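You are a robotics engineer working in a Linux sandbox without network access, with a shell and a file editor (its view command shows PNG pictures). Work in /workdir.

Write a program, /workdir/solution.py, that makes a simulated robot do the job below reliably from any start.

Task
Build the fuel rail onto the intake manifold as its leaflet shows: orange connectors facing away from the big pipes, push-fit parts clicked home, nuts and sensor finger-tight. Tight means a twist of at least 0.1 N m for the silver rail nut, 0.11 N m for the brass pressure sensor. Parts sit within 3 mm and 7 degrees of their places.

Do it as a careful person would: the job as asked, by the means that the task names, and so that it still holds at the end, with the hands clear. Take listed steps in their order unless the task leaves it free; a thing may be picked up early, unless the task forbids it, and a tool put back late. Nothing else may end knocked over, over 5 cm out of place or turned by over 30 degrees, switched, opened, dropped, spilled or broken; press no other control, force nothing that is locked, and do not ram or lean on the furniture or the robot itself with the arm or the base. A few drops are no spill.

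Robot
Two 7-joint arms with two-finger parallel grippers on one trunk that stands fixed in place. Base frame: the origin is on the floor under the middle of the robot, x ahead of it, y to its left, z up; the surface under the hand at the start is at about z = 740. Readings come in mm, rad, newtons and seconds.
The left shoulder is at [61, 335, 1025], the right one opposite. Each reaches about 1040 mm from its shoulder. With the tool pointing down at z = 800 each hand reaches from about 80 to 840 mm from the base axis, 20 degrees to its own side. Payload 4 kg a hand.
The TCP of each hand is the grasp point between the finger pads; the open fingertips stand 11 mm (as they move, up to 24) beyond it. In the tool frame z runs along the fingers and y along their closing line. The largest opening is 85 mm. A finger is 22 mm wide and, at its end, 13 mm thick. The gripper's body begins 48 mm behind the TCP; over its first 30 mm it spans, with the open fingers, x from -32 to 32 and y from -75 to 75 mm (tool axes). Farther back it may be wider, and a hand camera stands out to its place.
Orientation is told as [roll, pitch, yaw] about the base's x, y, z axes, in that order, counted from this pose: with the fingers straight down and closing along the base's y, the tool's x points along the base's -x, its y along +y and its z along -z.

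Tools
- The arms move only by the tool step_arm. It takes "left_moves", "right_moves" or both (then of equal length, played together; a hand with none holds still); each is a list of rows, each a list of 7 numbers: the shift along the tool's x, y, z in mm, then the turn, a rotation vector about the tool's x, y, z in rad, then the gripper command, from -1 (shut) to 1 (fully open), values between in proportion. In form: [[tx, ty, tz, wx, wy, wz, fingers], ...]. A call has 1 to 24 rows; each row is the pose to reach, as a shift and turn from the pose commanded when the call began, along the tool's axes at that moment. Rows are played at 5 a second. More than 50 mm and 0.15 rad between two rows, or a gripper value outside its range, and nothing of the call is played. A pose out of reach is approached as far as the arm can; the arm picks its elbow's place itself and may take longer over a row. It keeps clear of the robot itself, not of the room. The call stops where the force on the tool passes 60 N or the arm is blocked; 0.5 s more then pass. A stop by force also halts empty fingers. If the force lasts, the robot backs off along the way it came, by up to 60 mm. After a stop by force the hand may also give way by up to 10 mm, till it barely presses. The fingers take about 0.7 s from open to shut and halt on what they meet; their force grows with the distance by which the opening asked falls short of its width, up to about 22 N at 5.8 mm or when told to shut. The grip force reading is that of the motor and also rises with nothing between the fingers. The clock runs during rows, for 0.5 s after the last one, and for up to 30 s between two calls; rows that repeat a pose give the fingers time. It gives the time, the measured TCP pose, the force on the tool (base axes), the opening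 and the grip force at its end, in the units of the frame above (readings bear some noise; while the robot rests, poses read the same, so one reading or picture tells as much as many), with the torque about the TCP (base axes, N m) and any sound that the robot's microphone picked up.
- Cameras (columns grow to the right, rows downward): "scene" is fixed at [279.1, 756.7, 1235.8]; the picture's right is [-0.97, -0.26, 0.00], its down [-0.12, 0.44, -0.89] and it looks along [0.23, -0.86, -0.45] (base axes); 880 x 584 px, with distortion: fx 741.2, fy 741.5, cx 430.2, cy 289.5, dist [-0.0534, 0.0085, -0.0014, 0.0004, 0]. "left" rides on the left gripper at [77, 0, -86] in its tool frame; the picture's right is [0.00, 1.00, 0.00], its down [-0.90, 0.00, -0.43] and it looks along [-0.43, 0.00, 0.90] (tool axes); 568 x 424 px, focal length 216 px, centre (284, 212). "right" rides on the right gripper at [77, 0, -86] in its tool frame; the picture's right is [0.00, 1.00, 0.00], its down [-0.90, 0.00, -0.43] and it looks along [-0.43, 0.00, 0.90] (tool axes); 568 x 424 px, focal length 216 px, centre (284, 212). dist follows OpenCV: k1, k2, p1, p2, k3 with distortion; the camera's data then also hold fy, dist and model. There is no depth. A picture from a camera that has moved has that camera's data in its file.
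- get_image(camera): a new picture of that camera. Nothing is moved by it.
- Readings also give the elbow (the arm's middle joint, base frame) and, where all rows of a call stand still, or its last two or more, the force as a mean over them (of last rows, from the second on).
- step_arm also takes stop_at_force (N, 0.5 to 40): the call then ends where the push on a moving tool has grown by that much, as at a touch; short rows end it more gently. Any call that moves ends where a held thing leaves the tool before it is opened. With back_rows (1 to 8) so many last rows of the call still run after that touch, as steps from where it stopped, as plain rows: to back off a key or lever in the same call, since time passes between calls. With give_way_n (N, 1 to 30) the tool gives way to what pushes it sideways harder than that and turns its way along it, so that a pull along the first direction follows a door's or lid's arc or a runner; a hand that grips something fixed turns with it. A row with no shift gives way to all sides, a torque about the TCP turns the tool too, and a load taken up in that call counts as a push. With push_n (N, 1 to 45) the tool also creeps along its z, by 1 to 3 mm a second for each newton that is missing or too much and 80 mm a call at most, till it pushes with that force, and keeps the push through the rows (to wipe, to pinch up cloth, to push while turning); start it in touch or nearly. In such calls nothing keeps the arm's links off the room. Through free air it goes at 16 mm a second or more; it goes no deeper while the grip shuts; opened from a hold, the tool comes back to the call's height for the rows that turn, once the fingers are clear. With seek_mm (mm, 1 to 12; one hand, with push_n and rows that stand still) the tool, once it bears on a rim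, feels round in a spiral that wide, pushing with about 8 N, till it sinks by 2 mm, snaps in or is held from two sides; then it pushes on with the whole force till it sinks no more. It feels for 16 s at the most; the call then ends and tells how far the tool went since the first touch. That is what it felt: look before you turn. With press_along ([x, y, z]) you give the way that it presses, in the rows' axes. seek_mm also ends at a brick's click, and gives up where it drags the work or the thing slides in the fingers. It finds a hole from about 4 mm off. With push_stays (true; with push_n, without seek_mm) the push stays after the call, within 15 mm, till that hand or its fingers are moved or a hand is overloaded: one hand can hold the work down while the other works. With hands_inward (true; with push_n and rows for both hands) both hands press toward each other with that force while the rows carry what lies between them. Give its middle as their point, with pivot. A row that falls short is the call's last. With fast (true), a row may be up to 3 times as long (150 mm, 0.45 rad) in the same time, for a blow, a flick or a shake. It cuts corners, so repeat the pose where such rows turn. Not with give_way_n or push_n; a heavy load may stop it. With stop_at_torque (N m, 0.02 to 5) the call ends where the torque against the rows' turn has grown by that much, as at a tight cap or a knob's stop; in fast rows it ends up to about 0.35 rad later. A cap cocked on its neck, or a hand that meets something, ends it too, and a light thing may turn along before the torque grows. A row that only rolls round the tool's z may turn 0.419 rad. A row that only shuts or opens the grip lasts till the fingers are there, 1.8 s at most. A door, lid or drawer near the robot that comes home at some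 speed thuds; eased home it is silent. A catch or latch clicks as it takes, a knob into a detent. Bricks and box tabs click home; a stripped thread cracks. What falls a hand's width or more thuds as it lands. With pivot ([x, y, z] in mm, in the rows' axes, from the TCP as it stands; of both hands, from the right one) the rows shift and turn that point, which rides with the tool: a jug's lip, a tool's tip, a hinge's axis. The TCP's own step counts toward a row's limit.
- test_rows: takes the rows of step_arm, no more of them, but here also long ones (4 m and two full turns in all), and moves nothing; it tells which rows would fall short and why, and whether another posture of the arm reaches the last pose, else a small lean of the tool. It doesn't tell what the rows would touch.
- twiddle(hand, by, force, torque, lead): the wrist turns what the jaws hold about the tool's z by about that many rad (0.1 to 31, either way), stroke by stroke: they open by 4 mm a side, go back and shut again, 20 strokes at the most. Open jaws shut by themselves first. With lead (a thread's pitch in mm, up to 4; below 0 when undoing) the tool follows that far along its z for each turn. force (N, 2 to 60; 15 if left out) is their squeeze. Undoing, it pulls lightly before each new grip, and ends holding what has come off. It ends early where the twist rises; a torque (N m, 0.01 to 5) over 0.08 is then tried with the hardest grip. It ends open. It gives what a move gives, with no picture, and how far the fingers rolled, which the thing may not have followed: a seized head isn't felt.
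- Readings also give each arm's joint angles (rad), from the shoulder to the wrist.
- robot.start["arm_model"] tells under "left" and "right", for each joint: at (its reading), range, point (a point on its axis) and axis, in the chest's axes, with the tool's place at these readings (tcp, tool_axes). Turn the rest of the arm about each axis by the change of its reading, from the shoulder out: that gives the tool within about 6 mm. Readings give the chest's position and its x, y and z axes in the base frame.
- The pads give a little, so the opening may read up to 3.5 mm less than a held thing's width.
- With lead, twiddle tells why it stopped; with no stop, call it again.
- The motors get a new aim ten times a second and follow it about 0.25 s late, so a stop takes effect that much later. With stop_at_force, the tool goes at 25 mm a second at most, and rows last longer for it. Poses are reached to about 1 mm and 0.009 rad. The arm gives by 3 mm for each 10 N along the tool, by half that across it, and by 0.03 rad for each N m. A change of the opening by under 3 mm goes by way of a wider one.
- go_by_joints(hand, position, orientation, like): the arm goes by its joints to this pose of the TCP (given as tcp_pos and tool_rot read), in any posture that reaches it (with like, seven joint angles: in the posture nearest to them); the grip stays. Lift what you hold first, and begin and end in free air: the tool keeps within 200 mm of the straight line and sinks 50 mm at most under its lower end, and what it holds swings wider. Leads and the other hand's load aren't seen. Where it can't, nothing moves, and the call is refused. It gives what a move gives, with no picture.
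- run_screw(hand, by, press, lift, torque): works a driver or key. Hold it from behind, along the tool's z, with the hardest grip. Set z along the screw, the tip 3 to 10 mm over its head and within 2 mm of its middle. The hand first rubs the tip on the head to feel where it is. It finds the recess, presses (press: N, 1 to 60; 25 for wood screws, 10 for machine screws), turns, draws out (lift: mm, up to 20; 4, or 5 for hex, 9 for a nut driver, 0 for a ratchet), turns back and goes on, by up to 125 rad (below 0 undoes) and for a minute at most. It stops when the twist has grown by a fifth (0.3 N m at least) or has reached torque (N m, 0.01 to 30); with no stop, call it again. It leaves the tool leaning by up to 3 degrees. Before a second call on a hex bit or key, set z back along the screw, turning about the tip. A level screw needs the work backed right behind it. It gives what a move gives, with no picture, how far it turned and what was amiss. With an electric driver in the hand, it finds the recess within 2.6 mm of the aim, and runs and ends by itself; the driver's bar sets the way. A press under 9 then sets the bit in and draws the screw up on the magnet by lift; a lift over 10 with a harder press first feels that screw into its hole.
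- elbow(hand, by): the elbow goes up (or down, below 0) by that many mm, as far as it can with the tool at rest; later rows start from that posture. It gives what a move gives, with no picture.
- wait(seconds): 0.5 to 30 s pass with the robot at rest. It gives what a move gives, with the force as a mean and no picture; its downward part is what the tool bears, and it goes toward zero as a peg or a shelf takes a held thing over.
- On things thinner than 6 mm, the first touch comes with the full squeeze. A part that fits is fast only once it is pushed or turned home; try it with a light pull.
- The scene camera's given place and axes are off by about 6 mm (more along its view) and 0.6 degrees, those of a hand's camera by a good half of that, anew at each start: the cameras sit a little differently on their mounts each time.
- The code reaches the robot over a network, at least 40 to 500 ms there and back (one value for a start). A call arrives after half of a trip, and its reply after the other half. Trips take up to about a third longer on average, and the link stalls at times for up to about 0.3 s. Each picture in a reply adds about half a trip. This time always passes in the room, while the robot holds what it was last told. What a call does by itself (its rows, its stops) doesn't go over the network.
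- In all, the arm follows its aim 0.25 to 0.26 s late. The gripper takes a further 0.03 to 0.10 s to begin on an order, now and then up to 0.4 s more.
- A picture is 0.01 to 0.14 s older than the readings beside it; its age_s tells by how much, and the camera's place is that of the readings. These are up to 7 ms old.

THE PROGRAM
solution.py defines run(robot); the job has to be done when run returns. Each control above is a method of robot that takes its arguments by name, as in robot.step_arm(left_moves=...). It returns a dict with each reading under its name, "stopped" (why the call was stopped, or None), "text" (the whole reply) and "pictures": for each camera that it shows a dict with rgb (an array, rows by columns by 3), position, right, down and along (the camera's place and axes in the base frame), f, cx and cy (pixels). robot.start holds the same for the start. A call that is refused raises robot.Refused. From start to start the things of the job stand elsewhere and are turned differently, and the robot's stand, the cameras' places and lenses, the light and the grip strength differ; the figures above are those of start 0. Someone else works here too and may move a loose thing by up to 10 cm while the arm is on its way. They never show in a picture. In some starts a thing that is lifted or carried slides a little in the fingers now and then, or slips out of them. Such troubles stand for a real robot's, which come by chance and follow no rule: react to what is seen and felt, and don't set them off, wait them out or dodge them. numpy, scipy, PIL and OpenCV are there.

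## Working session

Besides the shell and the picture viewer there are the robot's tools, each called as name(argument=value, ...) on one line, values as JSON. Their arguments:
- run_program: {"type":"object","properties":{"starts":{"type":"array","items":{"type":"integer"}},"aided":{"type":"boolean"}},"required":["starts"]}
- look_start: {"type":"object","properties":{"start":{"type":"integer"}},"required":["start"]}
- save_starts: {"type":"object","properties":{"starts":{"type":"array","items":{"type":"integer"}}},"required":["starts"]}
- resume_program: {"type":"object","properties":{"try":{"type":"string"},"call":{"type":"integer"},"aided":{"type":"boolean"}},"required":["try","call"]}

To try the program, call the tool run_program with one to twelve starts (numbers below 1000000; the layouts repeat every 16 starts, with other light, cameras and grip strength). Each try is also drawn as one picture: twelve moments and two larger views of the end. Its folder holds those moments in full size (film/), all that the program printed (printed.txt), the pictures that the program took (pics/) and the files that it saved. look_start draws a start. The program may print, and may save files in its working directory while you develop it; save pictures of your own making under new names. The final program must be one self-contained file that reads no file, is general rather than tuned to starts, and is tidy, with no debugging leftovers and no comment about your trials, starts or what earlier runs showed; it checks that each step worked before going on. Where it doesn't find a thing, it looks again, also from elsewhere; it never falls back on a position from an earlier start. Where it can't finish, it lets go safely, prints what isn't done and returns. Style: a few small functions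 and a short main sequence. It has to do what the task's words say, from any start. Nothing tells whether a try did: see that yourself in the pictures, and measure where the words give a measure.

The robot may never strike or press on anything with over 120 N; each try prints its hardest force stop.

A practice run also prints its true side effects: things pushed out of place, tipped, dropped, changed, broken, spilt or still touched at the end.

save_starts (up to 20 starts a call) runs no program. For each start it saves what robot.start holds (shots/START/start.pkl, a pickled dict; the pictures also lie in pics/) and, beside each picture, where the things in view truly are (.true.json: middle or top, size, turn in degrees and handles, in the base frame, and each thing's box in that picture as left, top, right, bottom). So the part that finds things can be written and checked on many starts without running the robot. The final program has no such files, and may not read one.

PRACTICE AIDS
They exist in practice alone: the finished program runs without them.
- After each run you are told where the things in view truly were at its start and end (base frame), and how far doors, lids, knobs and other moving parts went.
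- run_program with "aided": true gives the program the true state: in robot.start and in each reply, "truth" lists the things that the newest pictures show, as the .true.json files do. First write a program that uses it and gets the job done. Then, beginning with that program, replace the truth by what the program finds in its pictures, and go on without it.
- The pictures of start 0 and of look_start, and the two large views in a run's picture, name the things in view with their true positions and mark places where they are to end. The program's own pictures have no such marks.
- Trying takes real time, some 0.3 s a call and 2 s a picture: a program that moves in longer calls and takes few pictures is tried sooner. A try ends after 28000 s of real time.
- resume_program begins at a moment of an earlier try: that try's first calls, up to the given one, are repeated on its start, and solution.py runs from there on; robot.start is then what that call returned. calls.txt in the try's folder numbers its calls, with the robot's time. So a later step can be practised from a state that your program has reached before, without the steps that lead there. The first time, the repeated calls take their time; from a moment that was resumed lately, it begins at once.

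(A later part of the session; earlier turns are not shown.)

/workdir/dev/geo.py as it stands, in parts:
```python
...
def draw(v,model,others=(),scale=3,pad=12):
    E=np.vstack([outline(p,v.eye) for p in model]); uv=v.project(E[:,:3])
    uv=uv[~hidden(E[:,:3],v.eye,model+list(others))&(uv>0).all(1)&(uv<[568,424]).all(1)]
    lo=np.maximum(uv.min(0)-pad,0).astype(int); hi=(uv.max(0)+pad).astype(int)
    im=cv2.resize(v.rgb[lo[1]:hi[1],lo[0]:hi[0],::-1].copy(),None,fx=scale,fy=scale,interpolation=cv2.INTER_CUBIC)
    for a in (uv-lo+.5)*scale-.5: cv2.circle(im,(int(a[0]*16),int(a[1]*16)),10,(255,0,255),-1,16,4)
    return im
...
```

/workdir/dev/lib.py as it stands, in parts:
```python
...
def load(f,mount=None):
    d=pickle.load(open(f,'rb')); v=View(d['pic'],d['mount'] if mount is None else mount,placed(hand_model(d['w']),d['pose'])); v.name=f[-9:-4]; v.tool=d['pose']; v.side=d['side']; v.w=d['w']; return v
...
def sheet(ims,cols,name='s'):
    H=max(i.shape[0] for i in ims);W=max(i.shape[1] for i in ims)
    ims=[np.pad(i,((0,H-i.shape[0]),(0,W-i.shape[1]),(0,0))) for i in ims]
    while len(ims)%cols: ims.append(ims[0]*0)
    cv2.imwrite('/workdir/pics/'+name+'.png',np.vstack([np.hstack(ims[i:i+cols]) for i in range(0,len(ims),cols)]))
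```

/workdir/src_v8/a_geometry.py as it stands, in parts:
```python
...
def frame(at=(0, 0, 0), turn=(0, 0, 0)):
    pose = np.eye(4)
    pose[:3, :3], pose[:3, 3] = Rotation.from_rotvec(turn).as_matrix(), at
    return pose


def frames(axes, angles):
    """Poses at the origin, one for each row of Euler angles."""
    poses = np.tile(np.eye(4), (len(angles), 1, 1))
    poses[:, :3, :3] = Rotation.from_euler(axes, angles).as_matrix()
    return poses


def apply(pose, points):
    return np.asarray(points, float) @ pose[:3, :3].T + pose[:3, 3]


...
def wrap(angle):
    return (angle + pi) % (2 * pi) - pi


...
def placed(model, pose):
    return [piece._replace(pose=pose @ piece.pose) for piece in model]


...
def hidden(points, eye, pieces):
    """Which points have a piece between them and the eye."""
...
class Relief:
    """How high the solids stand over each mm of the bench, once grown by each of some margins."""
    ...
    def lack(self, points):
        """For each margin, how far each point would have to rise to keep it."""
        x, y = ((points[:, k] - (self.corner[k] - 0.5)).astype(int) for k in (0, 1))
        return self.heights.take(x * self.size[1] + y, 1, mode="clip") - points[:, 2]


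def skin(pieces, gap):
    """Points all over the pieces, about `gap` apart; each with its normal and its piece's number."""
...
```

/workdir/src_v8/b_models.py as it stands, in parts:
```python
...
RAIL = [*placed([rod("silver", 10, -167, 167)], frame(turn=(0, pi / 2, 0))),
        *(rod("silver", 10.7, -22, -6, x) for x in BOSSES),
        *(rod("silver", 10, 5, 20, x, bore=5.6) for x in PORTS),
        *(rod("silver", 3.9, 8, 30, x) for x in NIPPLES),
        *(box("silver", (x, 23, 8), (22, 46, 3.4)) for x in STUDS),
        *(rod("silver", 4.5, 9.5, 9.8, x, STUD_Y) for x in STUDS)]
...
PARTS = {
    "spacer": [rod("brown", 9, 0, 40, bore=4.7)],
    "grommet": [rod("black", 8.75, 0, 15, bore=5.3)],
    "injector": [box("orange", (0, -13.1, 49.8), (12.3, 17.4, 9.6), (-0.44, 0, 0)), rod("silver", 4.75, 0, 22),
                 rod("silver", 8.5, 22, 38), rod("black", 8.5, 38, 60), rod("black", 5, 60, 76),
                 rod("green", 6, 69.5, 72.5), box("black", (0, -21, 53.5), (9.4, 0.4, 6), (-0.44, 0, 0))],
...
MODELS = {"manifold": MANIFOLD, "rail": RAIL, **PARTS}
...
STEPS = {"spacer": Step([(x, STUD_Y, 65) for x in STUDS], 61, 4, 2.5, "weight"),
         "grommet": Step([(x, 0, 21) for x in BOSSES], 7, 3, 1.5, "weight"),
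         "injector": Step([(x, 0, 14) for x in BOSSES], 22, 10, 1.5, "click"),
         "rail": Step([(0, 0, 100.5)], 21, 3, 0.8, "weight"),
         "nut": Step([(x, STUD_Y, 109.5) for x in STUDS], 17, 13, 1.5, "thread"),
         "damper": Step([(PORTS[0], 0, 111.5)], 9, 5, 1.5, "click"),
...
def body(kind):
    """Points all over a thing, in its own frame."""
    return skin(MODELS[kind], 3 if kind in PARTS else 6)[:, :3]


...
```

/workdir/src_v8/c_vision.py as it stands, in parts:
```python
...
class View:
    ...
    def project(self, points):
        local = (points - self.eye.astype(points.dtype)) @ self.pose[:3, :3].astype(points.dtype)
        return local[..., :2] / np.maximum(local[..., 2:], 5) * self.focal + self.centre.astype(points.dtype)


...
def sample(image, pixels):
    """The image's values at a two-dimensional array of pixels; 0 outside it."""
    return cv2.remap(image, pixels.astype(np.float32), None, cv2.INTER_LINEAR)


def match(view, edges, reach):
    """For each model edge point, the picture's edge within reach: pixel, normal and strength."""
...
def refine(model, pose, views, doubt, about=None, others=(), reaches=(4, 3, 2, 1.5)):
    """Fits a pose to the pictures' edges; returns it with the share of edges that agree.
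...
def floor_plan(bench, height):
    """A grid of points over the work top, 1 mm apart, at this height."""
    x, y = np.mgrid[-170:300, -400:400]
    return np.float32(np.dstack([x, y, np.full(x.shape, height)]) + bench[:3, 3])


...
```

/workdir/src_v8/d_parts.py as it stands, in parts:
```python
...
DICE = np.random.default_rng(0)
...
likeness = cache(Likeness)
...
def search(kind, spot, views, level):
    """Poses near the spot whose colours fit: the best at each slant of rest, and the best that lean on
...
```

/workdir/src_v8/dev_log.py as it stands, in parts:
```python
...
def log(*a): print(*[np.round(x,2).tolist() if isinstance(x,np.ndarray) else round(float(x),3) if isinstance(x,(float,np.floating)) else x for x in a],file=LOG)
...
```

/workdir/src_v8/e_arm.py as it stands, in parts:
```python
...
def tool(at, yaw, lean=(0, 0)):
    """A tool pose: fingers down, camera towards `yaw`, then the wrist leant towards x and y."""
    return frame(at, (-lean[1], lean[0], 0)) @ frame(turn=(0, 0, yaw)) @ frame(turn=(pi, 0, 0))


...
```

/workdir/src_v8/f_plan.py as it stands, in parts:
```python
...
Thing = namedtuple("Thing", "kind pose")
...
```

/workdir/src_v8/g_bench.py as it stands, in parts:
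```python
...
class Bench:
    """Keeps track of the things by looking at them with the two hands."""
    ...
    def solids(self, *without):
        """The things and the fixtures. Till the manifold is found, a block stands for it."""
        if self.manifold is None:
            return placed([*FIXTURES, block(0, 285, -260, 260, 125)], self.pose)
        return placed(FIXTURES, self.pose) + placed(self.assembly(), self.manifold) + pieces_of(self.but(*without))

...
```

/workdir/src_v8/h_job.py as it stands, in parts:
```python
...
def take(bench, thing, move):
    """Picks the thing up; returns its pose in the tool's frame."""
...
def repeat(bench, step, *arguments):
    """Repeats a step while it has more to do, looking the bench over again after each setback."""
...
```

View /workdir/pics/s.png

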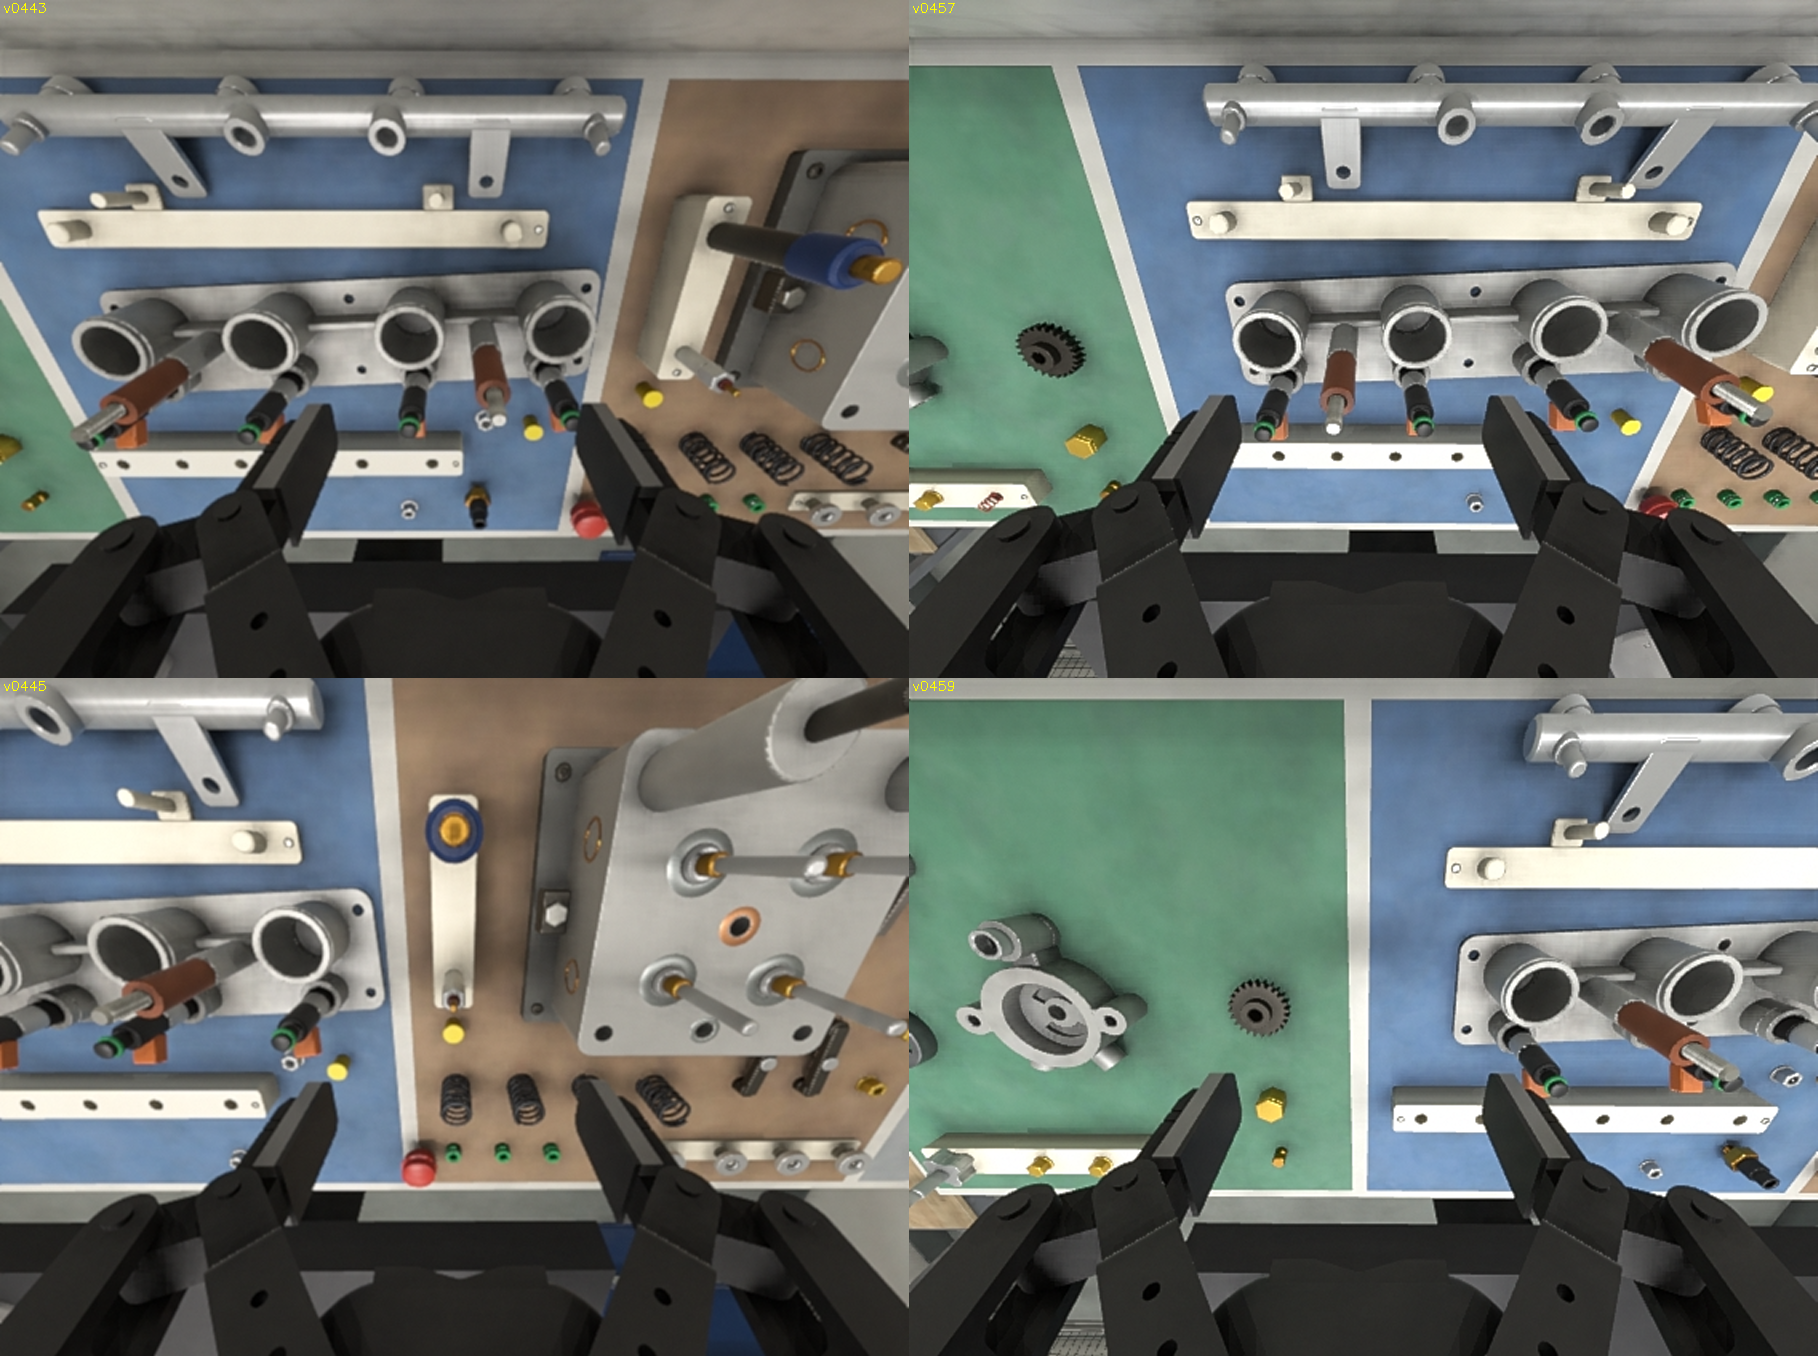

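```bash
cd /workdir; cat > dev/slips.py <<'E'
import glob,re,sys
for f in sorted(glob.glob('runs/%s*/log.txt'%(sys.argv[1] if len(sys.argv)>1 else '0[2-9]'))):
    L=open(f).read().split('\n'); kind=None
    for i,l in enumerate(L):
        if l.startswith('TAKE'): kind=l.split()[1]; t0=i
        if ('left the tool' in l and l.startswith('  #')) or ('slipped out' in l):
            p=l if l.startswith('  #') else L[i-1]
            nxt=[x for x in L[i:] if x.startswith('EXAMINE '+kind)][:1]
            tr=[x[8:60] for x in L[i:] if x.startswith('TROUBLE')]
            print(f[5:-8],kind,re.search(r'\[.*?\]',p).group(0),'|',re.sub(r'.*-> ','',nxt[0]) if nxt else None,len(tr))
E
python3 dev/slips.py; ls runs | sed 's/_start.*//' | uniq -c | tail -12; cat dev/x_rail.py | head -40
```

```text
020_start0 rail [613.2 4.5 899.4] | [624.0 2.5 773.3] tilt 0.4 yaw -89.7 0.677 1
020_start2 rail [628.9 28.9 975.0] | None 4
021_start16 injector [436.7 157.0 823.0] | [496.7 200.9 747.6] tilt 89.4 yaw 177.4 0.696 3
021_start18 injector [350.3 245.9 796.8] | [308.7 1.6 746.6] tilt 88.6 yaw -3.3 0.675 7
025_start35 spacer [585.5 198.9 926.3] | [436.7 225.5 747.9] tilt 88.4 yaw 45.6 0.573 2
025_start37 injector [600.9 292.8 796.3] | [405.5 -19.2 748.1] tilt 89.7 yaw -90.6 0.661 2
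026_start55 nut [559.6 -57.8 902.9] | [523.6 -149.0 739.7] tilt 0.0 yaw -92.2 0.665 1
026_start56 injector [374.4 179.1 822.0] | [512.2 196.7 754.6] tilt 0.4 yaw 93.7 0.547 11
026_start58 injector [387.6 159.1 795.0] | [450.4 287.8 747.3] tilt 88.7 yaw 90.5 0.587 1
027_start51 injector [484.7 260.5 825.6] | [374.6 259.8 749.5] tilt 90.0 yaw 173.3 0.734 2
027_start51 injector [370.2 194.6 797.4] | [403.7 159.8 748.9] tilt 90.4 yaw -98.5 0.745 1
027_start53 spacer [430.3 75.1 923.9] | [335.5 90.7 747.4] tilt 89.8 yaw 65.4 0.752 2
027_start61 grommet [503.2 64.7 820.2] | [339.1 -118.4 739.4] tilt 0.0 yaw -84.7 0.703 10
027_start61 injector [317.5 29.2 807.6] | [458.8 362.0 747.0] tilt 89.6 yaw 40.5 0.487 8
027_start63 rail [671.0 -93.4 827.4] | None 8
028_start73 grommet [562.5 257.3 802.2] | [563.2 256.2 739.9] tilt 0.0 yaw 14.4 0.865 5
028_start73 damper [350.4 8.1 799.8] | [347.5 -20.4 750.7] tilt 78.2 yaw 103.2 0.573 1
028_start79 rail [667.3 -30.7 970.1] | None 8
028_start88 grommet [369.2 138.2 910.6] | [411.0 114.0 739.8] tilt 0.0 yaw 29.6 0.488 8
      2 017
      4 018
      8 019
      6 020
      8 021
      1 022
      1 023
      1 024
      5 025
     10 026
     12 027
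     12 028

_install=install
def install(bench,kind,held,move):
    if kind!='rail': return _install(bench,kind,held,move)
    arm=move.arm; seat=inv(bench.manifold)@move.goal; J7[0]=1
    T=[(0,0,0)]*4+[(1.2,0,0),(-1.2,0,0),(0,1.2,0),(0,-1.2,0),(0,0,.012),(0,0,-.012),(0,2,0),(2,0,0)]
    for n,(x,y,a) in enumerate(T):
        held,view=carry(bench,arm,kind,held,raised(bench.manifold@seat,29))
        bench.follow_manifold([view],view.hand[:8]+placed(RAIL,arm.pose@held))
        pose=bench.manifold@seat; goal=pose@frame((x,y,0),(0,0,a))@inv(held)
        arm.go(raised(goal,23))
        for h in (16,7):
            height=arm.feel(raised(goal,h),3,1.5)+h
            off=inv(pose)@arm.pose@held
            log('TRIAL',n,[x,y,a],'h',height,'studs',(apply(off,[(-96,34,0),(96,34,0)])-[(-96,34,0),(96,34,0)]),arm.heard)
            if height>h+1.2: break
        v=arm.look()
        arm.feel(raised(goal,28),10)
    raise Done()
class Done(Exception): pass
def run(robot):
    bench=Bench(robot)
    a=bench.arms[1]; a.go(a.home,a.home)
    try:
        a.note(robot.go_by_joints(hand=a.side,position=a.home[:3,3].tolist(),orientation=[0,0,0],like=[-.45,.12,0,1.68,3.0,-1.34,-2.67])); log('FLIPPED',a.joints)
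        a.go(tool((450,-200,1000),0)); log('AT',a.joints); a.unwind(); log('UNWOUND',a.joints)
    except Exception as e: log('EXC',e)
    bench.calibrate(); repeat(bench,Bench.survey)
    try:
        for kind in ('spacer','rail'): repeat(bench,advance,kind)
    except Done: pass
```

```bash
cd /workdir
cat dev/r2.py | head -40; grep -n "SURVEY\|TROUBLE\|CALIB\|look" runs/020_start2/log.txt | tail -60 | cut -c1-100 | tr '\n' ';'
```

```text
exec(open('/workdir/dev/r1.py').read().split("if __name__")[0])
rng=np.random.default_rng(int(sys.argv[1])); n=0
while n<12:
    bench=P(rng.choice([335,385,435,485,535]) if 0 else rng.choice([385,435,485,505]),rng.choice([-50,0,50,100,150]),739.5,0)
    flip=rng.random()<.3
    man=bench@P((125 if flip else 75)+rng.uniform(-12,12),rng.uniform(-30,30),.5,(90 if flip else -90)+rng.uniform(-7,7))
    rail=bench@P(rng.uniform(220,275),rng.uniform(-80,80),22,rng.choice([-90,90])+rng.uniform(-12,12))
    B=setup(bench,man,rail); th=B.loose[0]
    if clearance(apply(rail,body('rail')),B.obstacles(th))<0 or clearance(apply(man,body('manifold')),placed(FIXTURES,bench))<0: continue
    n+=1; t0=time.time(); r=route(B,th)
    print(bench[:2,3],flip,pstr(inv(bench)@rail),[mstr(th.pose,m._replace(goal=inv(bench)@m.goal)).split(' x')[0]+pstr(inv(bench)@m.goal)[:14] for m in r] or 'NONE','%.0fs'%(time.time()-t0))
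236:TROUBLE there is no way to move the rail;239:  #146 look r;241:  #148 look r;243:  #150 look r;245:  #152 look r;247:  #154 look r;249:  #156 look r;252:  #159 look l;254:  #161 look l;256:  #163 look l;258:  #165 look l;260:  #167 look l;262:  #169 look l;279:SURVEY [460.6 -1.1 739.4] tilt 0.1 yaw -90.4 ;297:  #172 look l;299:  #174 look l;301:  #176 look l;312:TROUBLE the left hand did not get through: stopped in row 13 (left hand): the held thing left th;317:  #189 look l;319:  #191 look l;321:  #193 look l;323:  #195 look l;325:  #197 look l;327:  #199 look l;330:  #202 look r;332:  #204 look r;334:  #206 look r;336:  #208 look r;338:  #210 look r;340:  #212 look r;357:SURVEY [460.7 -1.3 739.3] tilt 0.1 yaw -90.4 ;372:TROUBLE no rail is in sight;375:  #215 look r;377:  #217 look r;379:  #219 look r;381:  #221 look r;383:  #223 look r;385:  #225 look r;388:  #228 look l;390:  #230 look l;392:  #232 look l;394:  #234 look l;396:  #236 look l;398:  #238 look l;415:SURVEY [460.6 -1.2 739.3] tilt 0.0 yaw -90.4 ;430:TROUBLE no rail is in sight;433:  #241 look l;435:  #243 look l;437:  #245 look l;439:  #247 look l;441:  #249 look l;443:  #251 look l;446:  #254 look r;448:  #256 look r;450:  #258 look r;452:  #260 look r;454:  #262 look r;456:  #264 look r;473:SURVEY [460.7 -1.2 739.3] tilt 0.1 yaw -90.4 ;488:TROUBLE no rail is in sight;
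```

```bash
cd /workdir; cat > dev/sv.py <<'E'
exec(open('/workdir/dev/lib.py').read())
def P(x,y,z,deg): return frame((x,y,z),(0,0,np.radians(deg)))
def surveys(run):
    """(view numbers, bench pose, manifold pose) of each survey in a run's log"""
    out=[]; looks=[]; bench=None
    for l in open('/workdir/runs/%s/log.txt'%run):
        m=re.match(r'  #(\d+) look',l)
        if m: looks.append(int(m[1]))
        g=lambda: (lambda m:P(*map(float,m[1].split()),float(m[2])))(re.search(r'\[([-\d. ]*)\] tilt \S+ yaw (\S+)',l))
        if l.startswith('CALIBRATED'): bench=g()
        if l.startswith('SURVEY'): out.append((looks[-12:],bench,g()))
    return out
def views_of(run,ns): return [load('/workdir/runs/%s/v%04d.pkl'%(run,n)) for n in ns]
class FakeArm(Arm):
    def __init__(s,side):
        s.side,s.sign=side,1 if side=='left' else -1
        s.shoulder=np.array([60,335*s.sign,1025]); s.home=s.pose=s.aim=tool((380,490*s.sign,1060),0); s.heard=''
def mkbench(pose,man,fitted=()):
    B=Bench.__new__(Bench); B.arms=[FakeArm('left'),FakeArm('right')]; B.pose,B.manifold,B.loose,B.failed_grasps,B.reliefs=pose,man,[],[],{}
    B.fitted=[Thing(k,frame(p)) for k in fitted for p in STEPS[k].seats]
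    return B
E
cat > dev/f1.py <<'E'
exec(open('/workdir/dev/sv.py').read())
def colour_map(views, plan, colour):
    total, count = 0, 1e-20
    for view in views:
        pixels = view.project(plan)
        weight = sample(view.clear, pixels) * (((plan - np.float32(view.eye))[..., :2] ** 2).sum(2) + 4e4) ** -2
        total, count = total + sample(view.colours[colour], pixels) * weight / 255, count + weight
    return total / count
if __name__=='__main__':
  ims=[]
  for run,k in (('028_start79',1),('020_start2',-1)):
    ns,bench,man=surveys(run)[k]; vs=views_of(run,ns); t0=time.time()
    for h in (10,25,40):
        ims.append(cv2.cvtColor(np.uint8(255*colour_map(vs,floor_plan(bench,h),'silver'))[::-1,::-1],cv2.COLOR_GRAY2BGR))
    print(time.time()-t0)
  sheet([ims[i] for i in (0,3,1,4,2,5)],2)
E
python3 dev/f1.py
```

```text
1.1185755729675293
1.0693144798278809
```

View /workdir/pics/s.png

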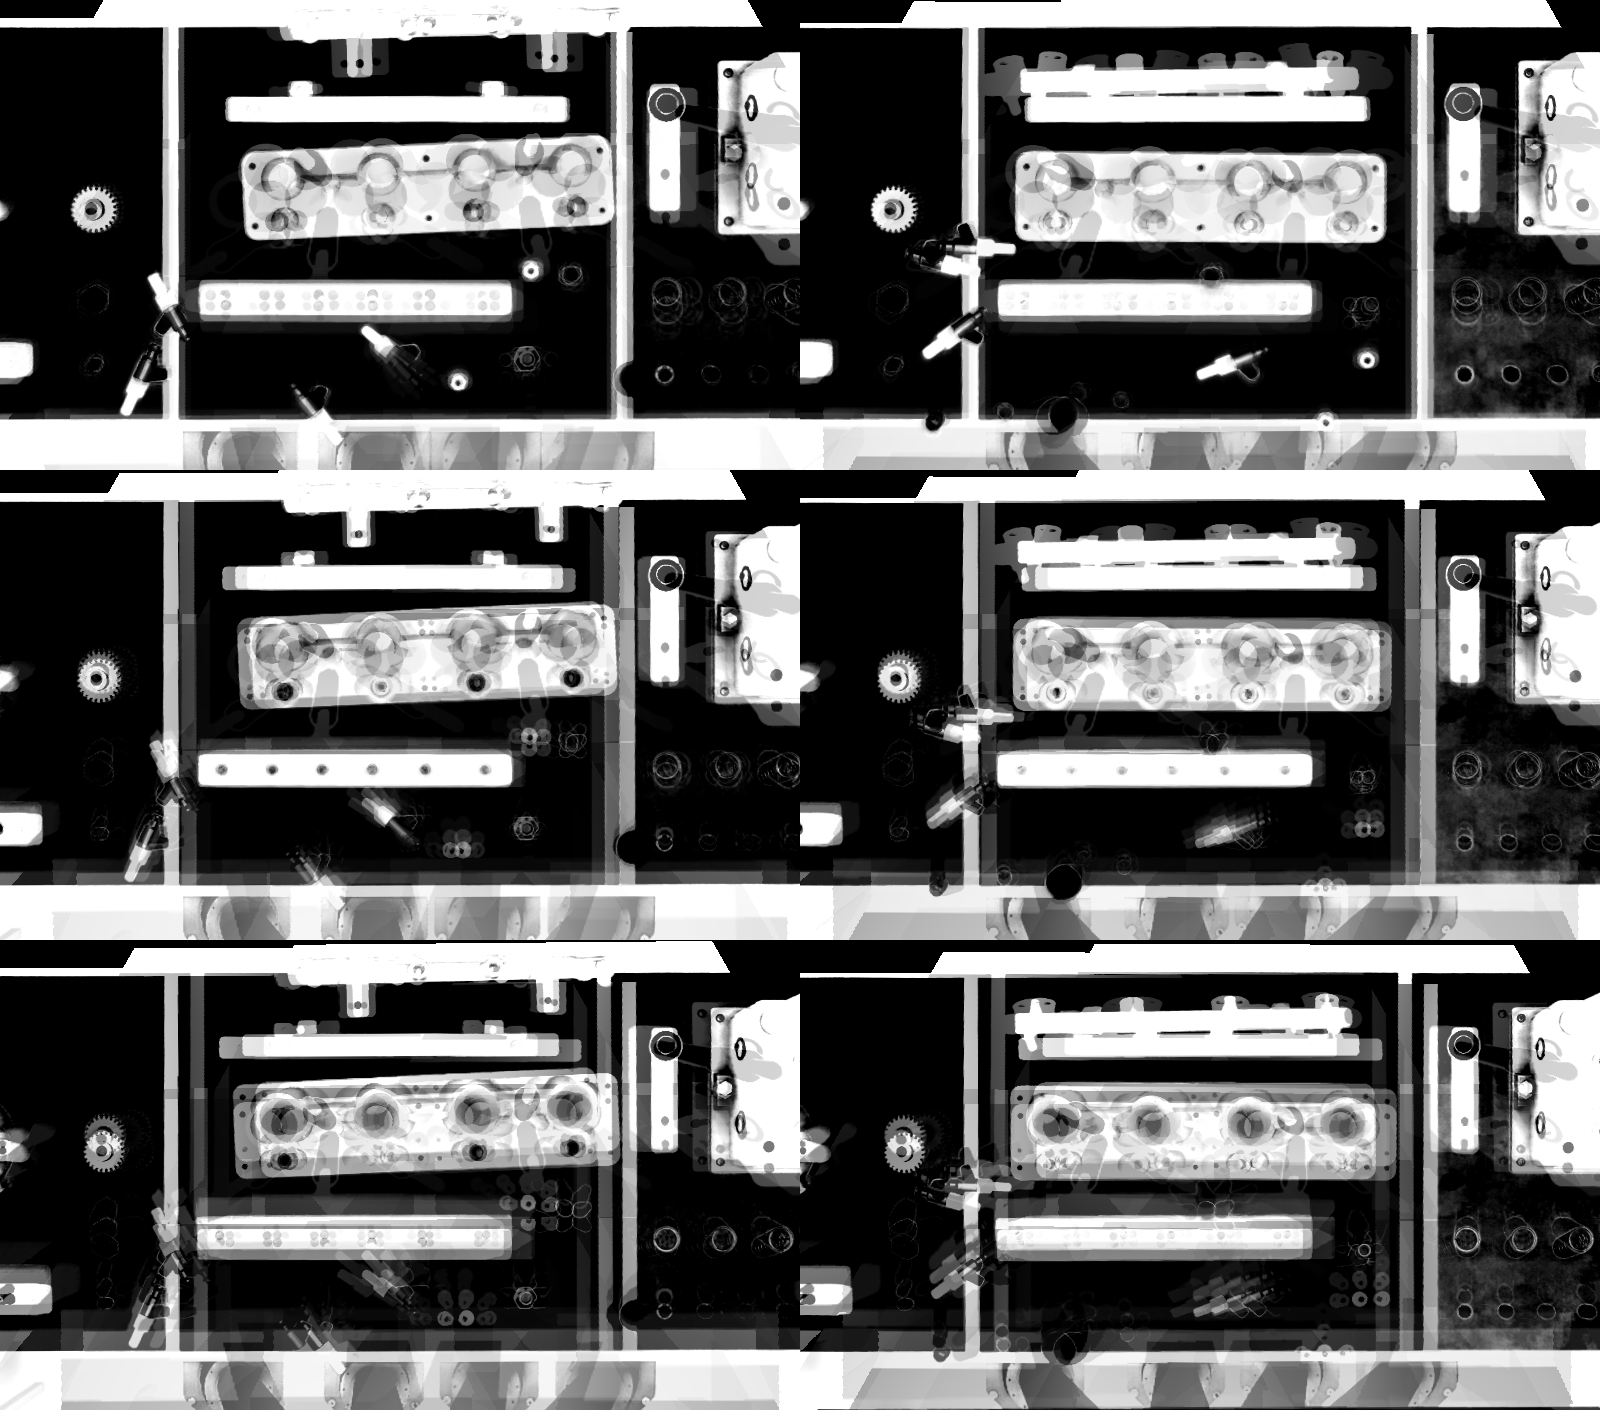

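```bash
cd /workdir; cat > dev/f2.py <<'E'
exec(open('/workdir/dev/f1.py').read().split("if __name__")[0])
def climb(x, spread, fit):
    """Each row of x after a random step that suits the fit best; and their fits."""
    steps = DICE.normal(0, spread, (24, *x.shape)) * (DICE.random((24, *x.shape)) < 0.7)
    steps[0] = 0
    fits = fit((x + steps).reshape(-1, x.shape[1])).reshape(24, -1)
    return (x + steps)[fits.argmax(0), np.arange(len(x))], fits.max(0)

def search_rail(views, bench, solids):
    plans = np.array([floor_plan(bench, height)[::2, ::2] for height in range(0, 130, 6)])
    silver, relief = np.array([colour_map(views, plan, "silver") for plan in plans]) ** 2, Relief(solids, bench[2, 3], [0])
    core = DICE.permutation(body("rail"))[:150]
    halo = DICE.permutation(skin([piece._replace(half=piece.half + 7) for piece in RAIL], 6))[:150, :3]
    def lying(x):
        poses = frames("ZYX", x[:, 2:])
        poses[:, :2, 3] = x[:, :2]
        points = np.vstack([core,halo]) @ poses[:, :3, :3].transpose(0, 2, 1) + poses[:, None, :3, 3]
        poses[:, 2, 3] = np.sort(relief.lack(points[:,:150].reshape(-1, 3)).reshape(len(x), -1))[:,-2]
        points[...,2] += poses[:, None, 2, 3]
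        return poses, points
    def fit(x):
        poses, points = lying(x)
        cells = ((points - plans[0, 0, 0]) / (2, 2, 6)).round().astype(int)
        seen = silver.take(np.ravel_multi_index(cells.transpose(2, 0, 1)[[2, 0, 1]], silver.shape, mode="clip"))
        return seen[:, :150].mean(1) - 0.7 * seen[:, 150:].mean(1)
    x = DICE.uniform((-100, -150, -pi, 0, -pi), (280, 150, pi, 0, pi), (1500, 5)) + (*bench[:2, 3], 0, 0, 0)
    for size, kept in zip((2, 1.5, 1, 1, .7, .5, .4, .3, .2, .1), (500, 300, 200, 150, 100, 80, 60, 50, 40, 30)):
        x, fits = climb(x, size * np.array([8, 15, 0.1, 0.03, 0.4]), fit)
        x = x[np.argsort(-fits)]
        _, first = np.unique(np.c_[x[:, :2] / (30, 60), wrap(x[:, 2::2]) / (0.5, 0.8)].round(), axis=0, return_index=True)
        x = x[np.sort(first)[:kept]]
    return lying(x)[0], fit(x)
if __name__=='__main__':
  ims=[]
  for run,k in (('028_start79',-1),('020_start2',-1),('027_start63',-1),('028_start79',0),('028_start88',0)):
    ns,bench,man=surveys(run)[k]; vs=views_of(run,ns); t0=time.time()
    B=mkbench(bench,man,('spacer','injector') if k else ())
    poses,fits=search_rail(vs,bench,B.solids()); print(run,time.time()-t0)
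    res=[]
    for p,f in zip(poses,fits):
        near_v=sorted(vs,key=lambda v:norm(v.eye-p[:3,3]))[:5]
        q,a=refine(RAIL,p,near_v,np.array([4,3,3,.15,.02,.02]),others=B.solids(),reaches=(8,6,4,3,2,1.5))
        res.append((a,f,p,q))
    print(time.time()-t0)
    E=lambda p:(np.round((inv(bench)@p)[:3,3]).tolist(),np.degrees(Rotation.from_matrix(p[:3,:3]).as_euler('ZYX')).round().tolist())
    for i in np.argsort([-r[0] for r in res])[:4]:
        a,f,p,q=res[i]; print('  ',i,'%.2f %.2f'%(a,f),E(p),E(q))
    q=max(res,key=lambda r:r[0])[3]
    ims+= [draw(v,[placed(RAIL,q)],1.3) for v in sorted(vs,key=lambda v:norm(v.eye-q[:3,3]))[:1]]
  sheet(ims,2)
E
python3 dev/f2.py
```

```text
028_start79 14.788907051086426
32.16068482398987
   26 0.38 0.44 ([265.0, 55.0, 95.0], [92.0, -4.0, -105.0]) ([264.0, 55.0, 101.0], [91.0, -6.0, -102.0])
   11 0.36 0.48 ([252.0, -27.0, 36.0], [90.0, 5.0, -42.0]) ([252.0, -28.0, 28.0], [90.0, 3.0, -35.0])
   0 0.30 0.53 ([195.0, -27.0, 37.0], [92.0, 6.0, -161.0]) ([193.0, -27.0, 31.0], [91.0, 5.0, -168.0])
   16 0.29 0.47 ([270.0, -90.0, 81.0], [91.0, -2.0, 76.0]) ([268.0, -88.0, 82.0], [90.0, -1.0, 83.0])
020_start2 10.78390645980835
28.83050036430359
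   2 0.27 0.50 ([219.0, 18.0, 40.0], [90.0, 4.0, -153.0]) ([219.0, 17.0, 41.0], [91.0, 4.0, -153.0])
   27 0.27 0.40 ([218.0, 71.0, 37.0], [-90.0, 1.0, 178.0]) ([218.0, 71.0, 36.0], [-89.0, 0.0, -177.0])
   5 0.25 0.47 ([218.0, 17.0, 38.0], [-89.0, 3.0, -172.0]) ([218.0, 18.0, 41.0], [-89.0, 3.0, -174.0])
   8 0.23 0.45 ([270.0, -60.0, 86.0], [90.0, -0.0, -101.0]) ([268.0, -61.0, 89.0], [90.0, -0.0, -101.0])
027_start63 14.082158088684082
32.72456955909729
   8 0.63 0.50 ([253.0, -61.0, 31.0], [99.0, -4.0, -12.0]) ([253.0, -62.0, 22.0], [98.0, 0.0, -0.0])
   19 0.29 0.46 ([193.0, 5.0, 40.0], [89.0, -5.0, -156.0]) ([193.0, 4.0, 32.0], [89.0, -5.0, -168.0])
   25 0.28 0.42 ([263.0, 79.0, 89.0], [92.0, 1.0, 164.0]) ([267.0, 77.0, 88.0], [90.0, 1.0, 169.0])
   0 0.25 0.58 ([189.0, 4.0, 17.0], [-90.0, -1.0, 75.0]) ([190.0, 6.0, 18.0], [-89.0, -2.0, 80.0])
028_start79 10.657962799072266
22.655416011810303
   7 0.25 0.51 ([194.0, 11.0, 31.0], [-91.0, 2.0, -7.0]) ([196.0, 8.0, 33.0], [-91.0, 3.0, -12.0])
   1 0.24 0.54 ([194.0, -13.0, 28.0], [89.0, -4.0, -168.0]) ([195.0, -9.0, 30.0], [89.0, -2.0, -163.0])
   2 0.22 0.53 ([193.0, -3.0, 24.0], [89.0, -5.0, 87.0]) ([195.0, 3.0, 28.0], [90.0, -0.0, 75.0])
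   8 0.22 0.51 ([196.0, 1.0, 31.0], [88.0, -5.0, 22.0]) ([197.0, -0.0, 38.0], [88.0, -6.0, 13.0])
028_start88 11.689923763275146
23.918962240219116
   2 0.33 0.53 ([276.0, -78.0, 86.0], [90.0, 0.0, -102.0]) ([274.0, -77.0, 99.0], [90.0, -0.0, -96.0])
   14 0.26 0.49 ([276.0, 58.0, 93.0], [-90.0, -2.0, 95.0]) ([273.0, 56.0, 104.0], [-90.0, -1.0, 97.0])
   13 0.23 0.49 ([194.0, 4.0, 29.0], [90.0, -2.0, 147.0]) ([194.0, 2.0, 28.0], [91.0, -2.0, 144.0])
   9 0.22 0.50 ([194.0, 3.0, 38.0], [90.0, -3.0, 10.0]) ([197.0, 3.0, 36.0], [90.0, -3.0, 8.0])
```

```bash
cd /workdir; cat > dev/f3.py <<'E'
exec(open('/workdir/dev/f2.py').read().split("def search_rail")[0])
import copy
PARTS_=PARTS; PARTS=MODELS; likeness('rail'); PARTS=PARTS_
def unexplained(view, solids):
    pixels = np.mgrid[2:view.rgb.shape[1]:4, 2:view.rgb.shape[0]:4].T
    ends = apply(view.pose, np.dstack([(pixels - view.centre) / view.focal, np.ones(pixels.shape[:2])]) * 900)
    known = hidden(ends.reshape(-1, 3), view.eye, [p._replace(half=p.half + 3) for p in solids]).reshape(pixels.shape[:2])
    silver = view.colours["silver"] * np.float32(1.5) - 127
    view = copy.copy(view)
    view.colours = {"silver": view.clear * np.where(known.repeat(4, 0).repeat(4, 1), np.minimum(silver, 40), silver)}
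    return view
def search_rail(views, bench, solids):
    views, relief = [unexplained(view, solids) for view in views], Relief(solids, bench[2, 3], [0])
    core = DICE.permutation(body("rail"))[:400]
    def lying(x):
        poses = frames("ZYX", x[:, 2:])
        poses[:, :2, 3] = x[:, :2]
        points = core @ poses[:, :3, :3].transpose(0, 2, 1) + poses[:, None, :3, 3]
        poses[:, 2, 3] = np.sort(relief.lack(points.reshape(-1, 3)).reshape(len(x), -1))[:,-6]
        return poses
    def fit(x):
        return likeness("rail")(lying(x), views)
    x = DICE.uniform((-100, -150, -pi, 0, -pi), (280, 150, pi, 0, pi), (8000, 5)) + (*bench[:2, 3], 0, 0, 0)
    fits=fit(x)
    for size, kept in zip((2, 1.5, 1, 1, .7, .5, .4, .3, .2, .15, .1,.1), (120, 80, 60, 40, 30, 30, 20, 20, 15, 10, 8, 6)):
        x = x[np.argsort(-fits)]
        _, first = np.unique(np.c_[x[:, :2] / (40, 100), wrap(x[:, 2::2]) / (0.6, 0.8)].round(), axis=0, return_index=True)
        x, fits = climb(x[np.sort(first)[:kept]], size * np.array([8, 15, 0.1, 0.03, 0.4]), fit)
    return lying(x), fits
CASES=(('028_start79',-1),('020_start2',-1),('027_start63',-1),('028_start79',0),('028_start88',0))
if __name__=='__main__':
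  ims=[]
  for run,k in CASES:
    ns,bench,man=surveys(run)[k]; vs=views_of(run,ns); t0=time.time()
    B=mkbench(bench,man,('spacer','injector') if k else ())
    poses,fits=search_rail(vs,bench,B.solids()); print(run,time.time()-t0)
    res=[]
    for p,f in zip(poses,fits):
        near_v=sorted(vs,key=lambda v:norm(v.eye-p[:3,3]))[:5]
        q,a=refine(RAIL,p,near_v,np.array([4,3,3,.15,.02,.02]),others=B.solids(),reaches=(6,4,3,2,1.5))
        res.append((a,f,p,q))
    print(time.time()-t0)
    E=lambda p:(np.round((inv(bench)@p)[:3,3]).tolist(),np.degrees(Rotation.from_matrix(p[:3,:3]).as_euler('ZYX')).round().tolist())
    for i in np.argsort([-r[0] for r in res])[:4]:
        a,f,p,q=res[i]; print('  ',i,'%.2f %.2f'%(a,f),E(p),E(q))
    q=max(res,key=lambda r:r[0])[3]
    ims+= [draw(v,[placed(RAIL,q)],1.5) for v in sorted(vs,key=lambda v:norm(v.eye-q[:3,3]))[:1]]
  sheet(ims,2)
E
python3 dev/f3.py
```

```text
028_start79 6.803279161453247
11.517993450164795
   5 0.23 0.29 ([-117.0, 74.0, 23.0], [-91.0, 1.0, 163.0]) ([-116.0, 73.0, 25.0], [-90.0, 0.0, 161.0])
   2 0.16 0.32 ([-119.0, 3.0, 22.0], [-89.0, -1.0, -169.0]) ([-116.0, 3.0, 24.0], [-90.0, -0.0, -170.0])
   4 0.16 0.30 ([-126.0, 127.0, 27.0], [93.0, 5.0, 175.0]) ([-126.0, 129.0, 25.0], [92.0, 5.0, 175.0])
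   0 0.15 0.34 ([-121.0, -12.0, 18.0], [-92.0, 4.0, 98.0]) ([-118.0, -12.0, 19.0], [-91.0, 4.0, 106.0])
020_start2 6.650430679321289
11.022178173065186
   2 0.57 0.22 ([218.0, 20.0, 47.0], [91.0, -3.0, -123.0]) ([218.0, 18.0, 45.0], [91.0, -1.0, -119.0])
   0 0.14 0.36 ([-127.0, 68.0, 11.0], [90.0, -0.0, 93.0]) ([-122.0, 68.0, 10.0], [90.0, 0.0, 88.0])
   4 0.12 0.21 ([-116.0, 83.0, 24.0], [84.0, 2.0, -29.0]) ([-115.0, 84.0, 24.0], [85.0, 1.0, -22.0])
   1 0.12 0.34 ([-126.0, 81.0, 11.0], [-91.0, 0.0, 94.0]) ([-121.0, 84.0, 13.0], [-90.0, -1.0, 94.0])
027_start63 6.551300525665283
11.221592903137207
   0 0.21 0.43 ([-126.0, -25.0, 11.0], [90.0, 0.0, 97.0]) ([-132.0, -25.0, 5.0], [90.0, -0.0, 106.0])
   4 0.14 0.32 ([-125.0, -104.0, 31.0], [89.0, -3.0, -43.0]) ([-125.0, -104.0, 32.0], [89.0, -2.0, -41.0])
   2 0.14 0.42 ([-126.0, -14.0, 11.0], [-90.0, -0.0, 93.0]) ([-120.0, -13.0, 13.0], [-90.0, -0.0, 103.0])
   3 0.13 0.36 ([-123.0, -98.0, 14.0], [-89.0, -1.0, 109.0]) ([-118.0, -100.0, 20.0], [-90.0, 1.0, 112.0])
028_start79 5.297416687011719
8.72336483001709
   5 0.18 0.27 ([-111.0, 144.0, 29.0], [-90.0, -0.0, -154.0]) ([-111.0, 144.0, 28.0], [-90.0, 0.0, -154.0])
   1 0.16 0.40 ([-125.0, 60.0, 12.0], [90.0, -0.0, 98.0]) ([-128.0, 62.0, 10.0], [89.0, -1.0, 105.0])
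   4 0.16 0.29 ([-119.0, -85.0, 20.0], [-88.0, -2.0, 117.0]) ([-116.0, -87.0, 17.0], [-89.0, -2.0, 136.0])
   2 0.15 0.36 ([-124.0, 4.0, 12.0], [-91.0, 0.0, 97.0]) ([-120.0, -0.0, 10.0], [-91.0, 2.0, 101.0])
028_start88 5.082449197769165
8.219754219055176
   2 0.23 0.24 ([-122.0, -39.0, 25.0], [-91.0, 5.0, 172.0]) ([-125.0, -38.0, 23.0], [-92.0, 5.0, 160.0])
   5 0.23 0.23 ([-112.0, 62.0, 28.0], [-87.0, -6.0, 162.0]) ([-111.0, 63.0, 30.0], [-87.0, -7.0, 154.0])
   0 0.21 0.36 ([-125.0, -135.0, 12.0], [-90.0, -1.0, 106.0]) ([-130.0, -135.0, 10.0], [-90.0, -1.0, 109.0])
   1 0.16 0.24 ([-120.0, -23.0, 15.0], [-92.0, 2.0, 106.0]) ([-121.0, -24.0, 19.0], [-93.0, 3.0, 108.0])
```

```bash
cd /workdir; sed -i 's/views, relief = \[unexplained(view, solids) for view in views\]/views, relief = [unexplained(view, solids+placed([block(-400,-115,-700,700,1),block(-120,285,210,235,1),block(-120,285,-235,-210,1),block(275,285,-700,700,1)],bench)) for view in views]/' dev/f3.py; python3 dev/f3.py
```

```text
028_start79 7.120126485824585
10.436796426773071
   0 0.66 0.26 ([252.0, -29.0, 22.0], [90.0, 0.0, -35.0]) ([253.0, -29.0, 24.0], [90.0, 0.0, -36.0])
   5 0.26 0.19 ([250.0, -35.0, 38.0], [-89.0, 2.0, -140.0]) ([250.0, -33.0, 42.0], [-89.0, 2.0, -143.0])
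   3 0.25 0.20 ([253.0, -29.0, 19.0], [-90.0, -1.0, 131.0]) ([253.0, -28.0, 19.0], [-90.0, -1.0, 133.0])
   2 0.21 0.21 ([253.0, -70.0, 19.0], [90.0, -2.0, 64.0]) ([254.0, -68.0, 15.0], [90.0, -3.0, 65.0])
020_start2 7.712393045425415
11.164415121078491
   0 0.57 0.23 ([218.0, 20.0, 47.0], [91.0, -2.0, -122.0]) ([218.0, 18.0, 45.0], [91.0, -1.0, -119.0])
   1 0.30 0.18 ([220.0, 15.0, 33.0], [-89.0, -2.0, 128.0]) ([219.0, 16.0, 35.0], [-89.0, -2.0, 121.0])
   3 0.19 0.18 ([218.0, 31.0, 17.0], [-89.0, -2.0, 87.0]) ([220.0, 28.0, 18.0], [-88.0, -0.0, 92.0])
   4 0.15 0.17 ([225.0, 6.0, 15.0], [91.0, 1.0, 70.0]) ([226.0, 6.0, 11.0], [90.0, 3.0, 68.0])
027_start63 7.347732782363892
10.459957599639893
   1 0.17 0.17 ([248.0, -55.0, 35.0], [-84.0, -5.0, -160.0]) ([249.0, -56.0, 34.0], [-83.0, -4.0, -157.0])
   0 0.17 0.18 ([251.0, -51.0, 23.0], [98.0, -0.0, 49.0]) ([252.0, -54.0, 23.0], [98.0, -0.0, 49.0])
   3 0.16 0.16 ([241.0, 57.0, 11.0], [-85.0, 0.0, 91.0]) ([241.0, 55.0, 11.0], [-85.0, 1.0, 90.0])
   2 0.14 0.17 ([246.0, -23.0, 12.0], [-85.0, -1.0, 93.0]) ([245.0, -22.0, 11.0], [-84.0, 0.0, 92.0])
028_start79 5.102470874786377
7.384648561477661
   0 0.29 0.14 ([270.0, -52.0, 28.0], [-89.0, -1.0, 173.0]) ([271.0, -54.0, 34.0], [-88.0, -0.0, 176.0])
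   5 0.16 0.12 ([264.0, -53.0, 27.0], [-91.0, -2.0, 177.0]) ([265.0, -54.0, 31.0], [-91.0, -3.0, -179.0])
   3 0.16 0.13 ([265.0, -60.0, 33.0], [90.0, 6.0, -18.0]) ([266.0, -60.0, 31.0], [89.0, 7.0, -19.0])
   1 0.14 0.13 ([264.0, -59.0, 33.0], [92.0, 5.0, -26.0]) ([263.0, -55.0, 33.0], [92.0, 5.0, -25.0])
028_start88 5.322194337844849
8.2176034450531
   2 0.35 0.12 ([185.0, 4.0, 33.0], [-88.0, -3.0, -4.0]) ([187.0, 2.0, 33.0], [-88.0, -0.0, -0.0])
   0 0.24 0.14 ([181.0, -3.0, 26.0], [-90.0, 0.0, 55.0]) ([181.0, -3.0, 32.0], [-90.0, 0.0, 58.0])
   1 0.22 0.13 ([182.0, 6.0, 28.0], [-90.0, -5.0, 71.0]) ([182.0, 3.0, 29.0], [-91.0, -4.0, 69.0])
   5 0.19 0.10 ([179.0, -73.0, 34.0], [89.0, 8.0, 120.0]) ([180.0, -75.0, 34.0], [88.0, 7.0, 116.0])
```

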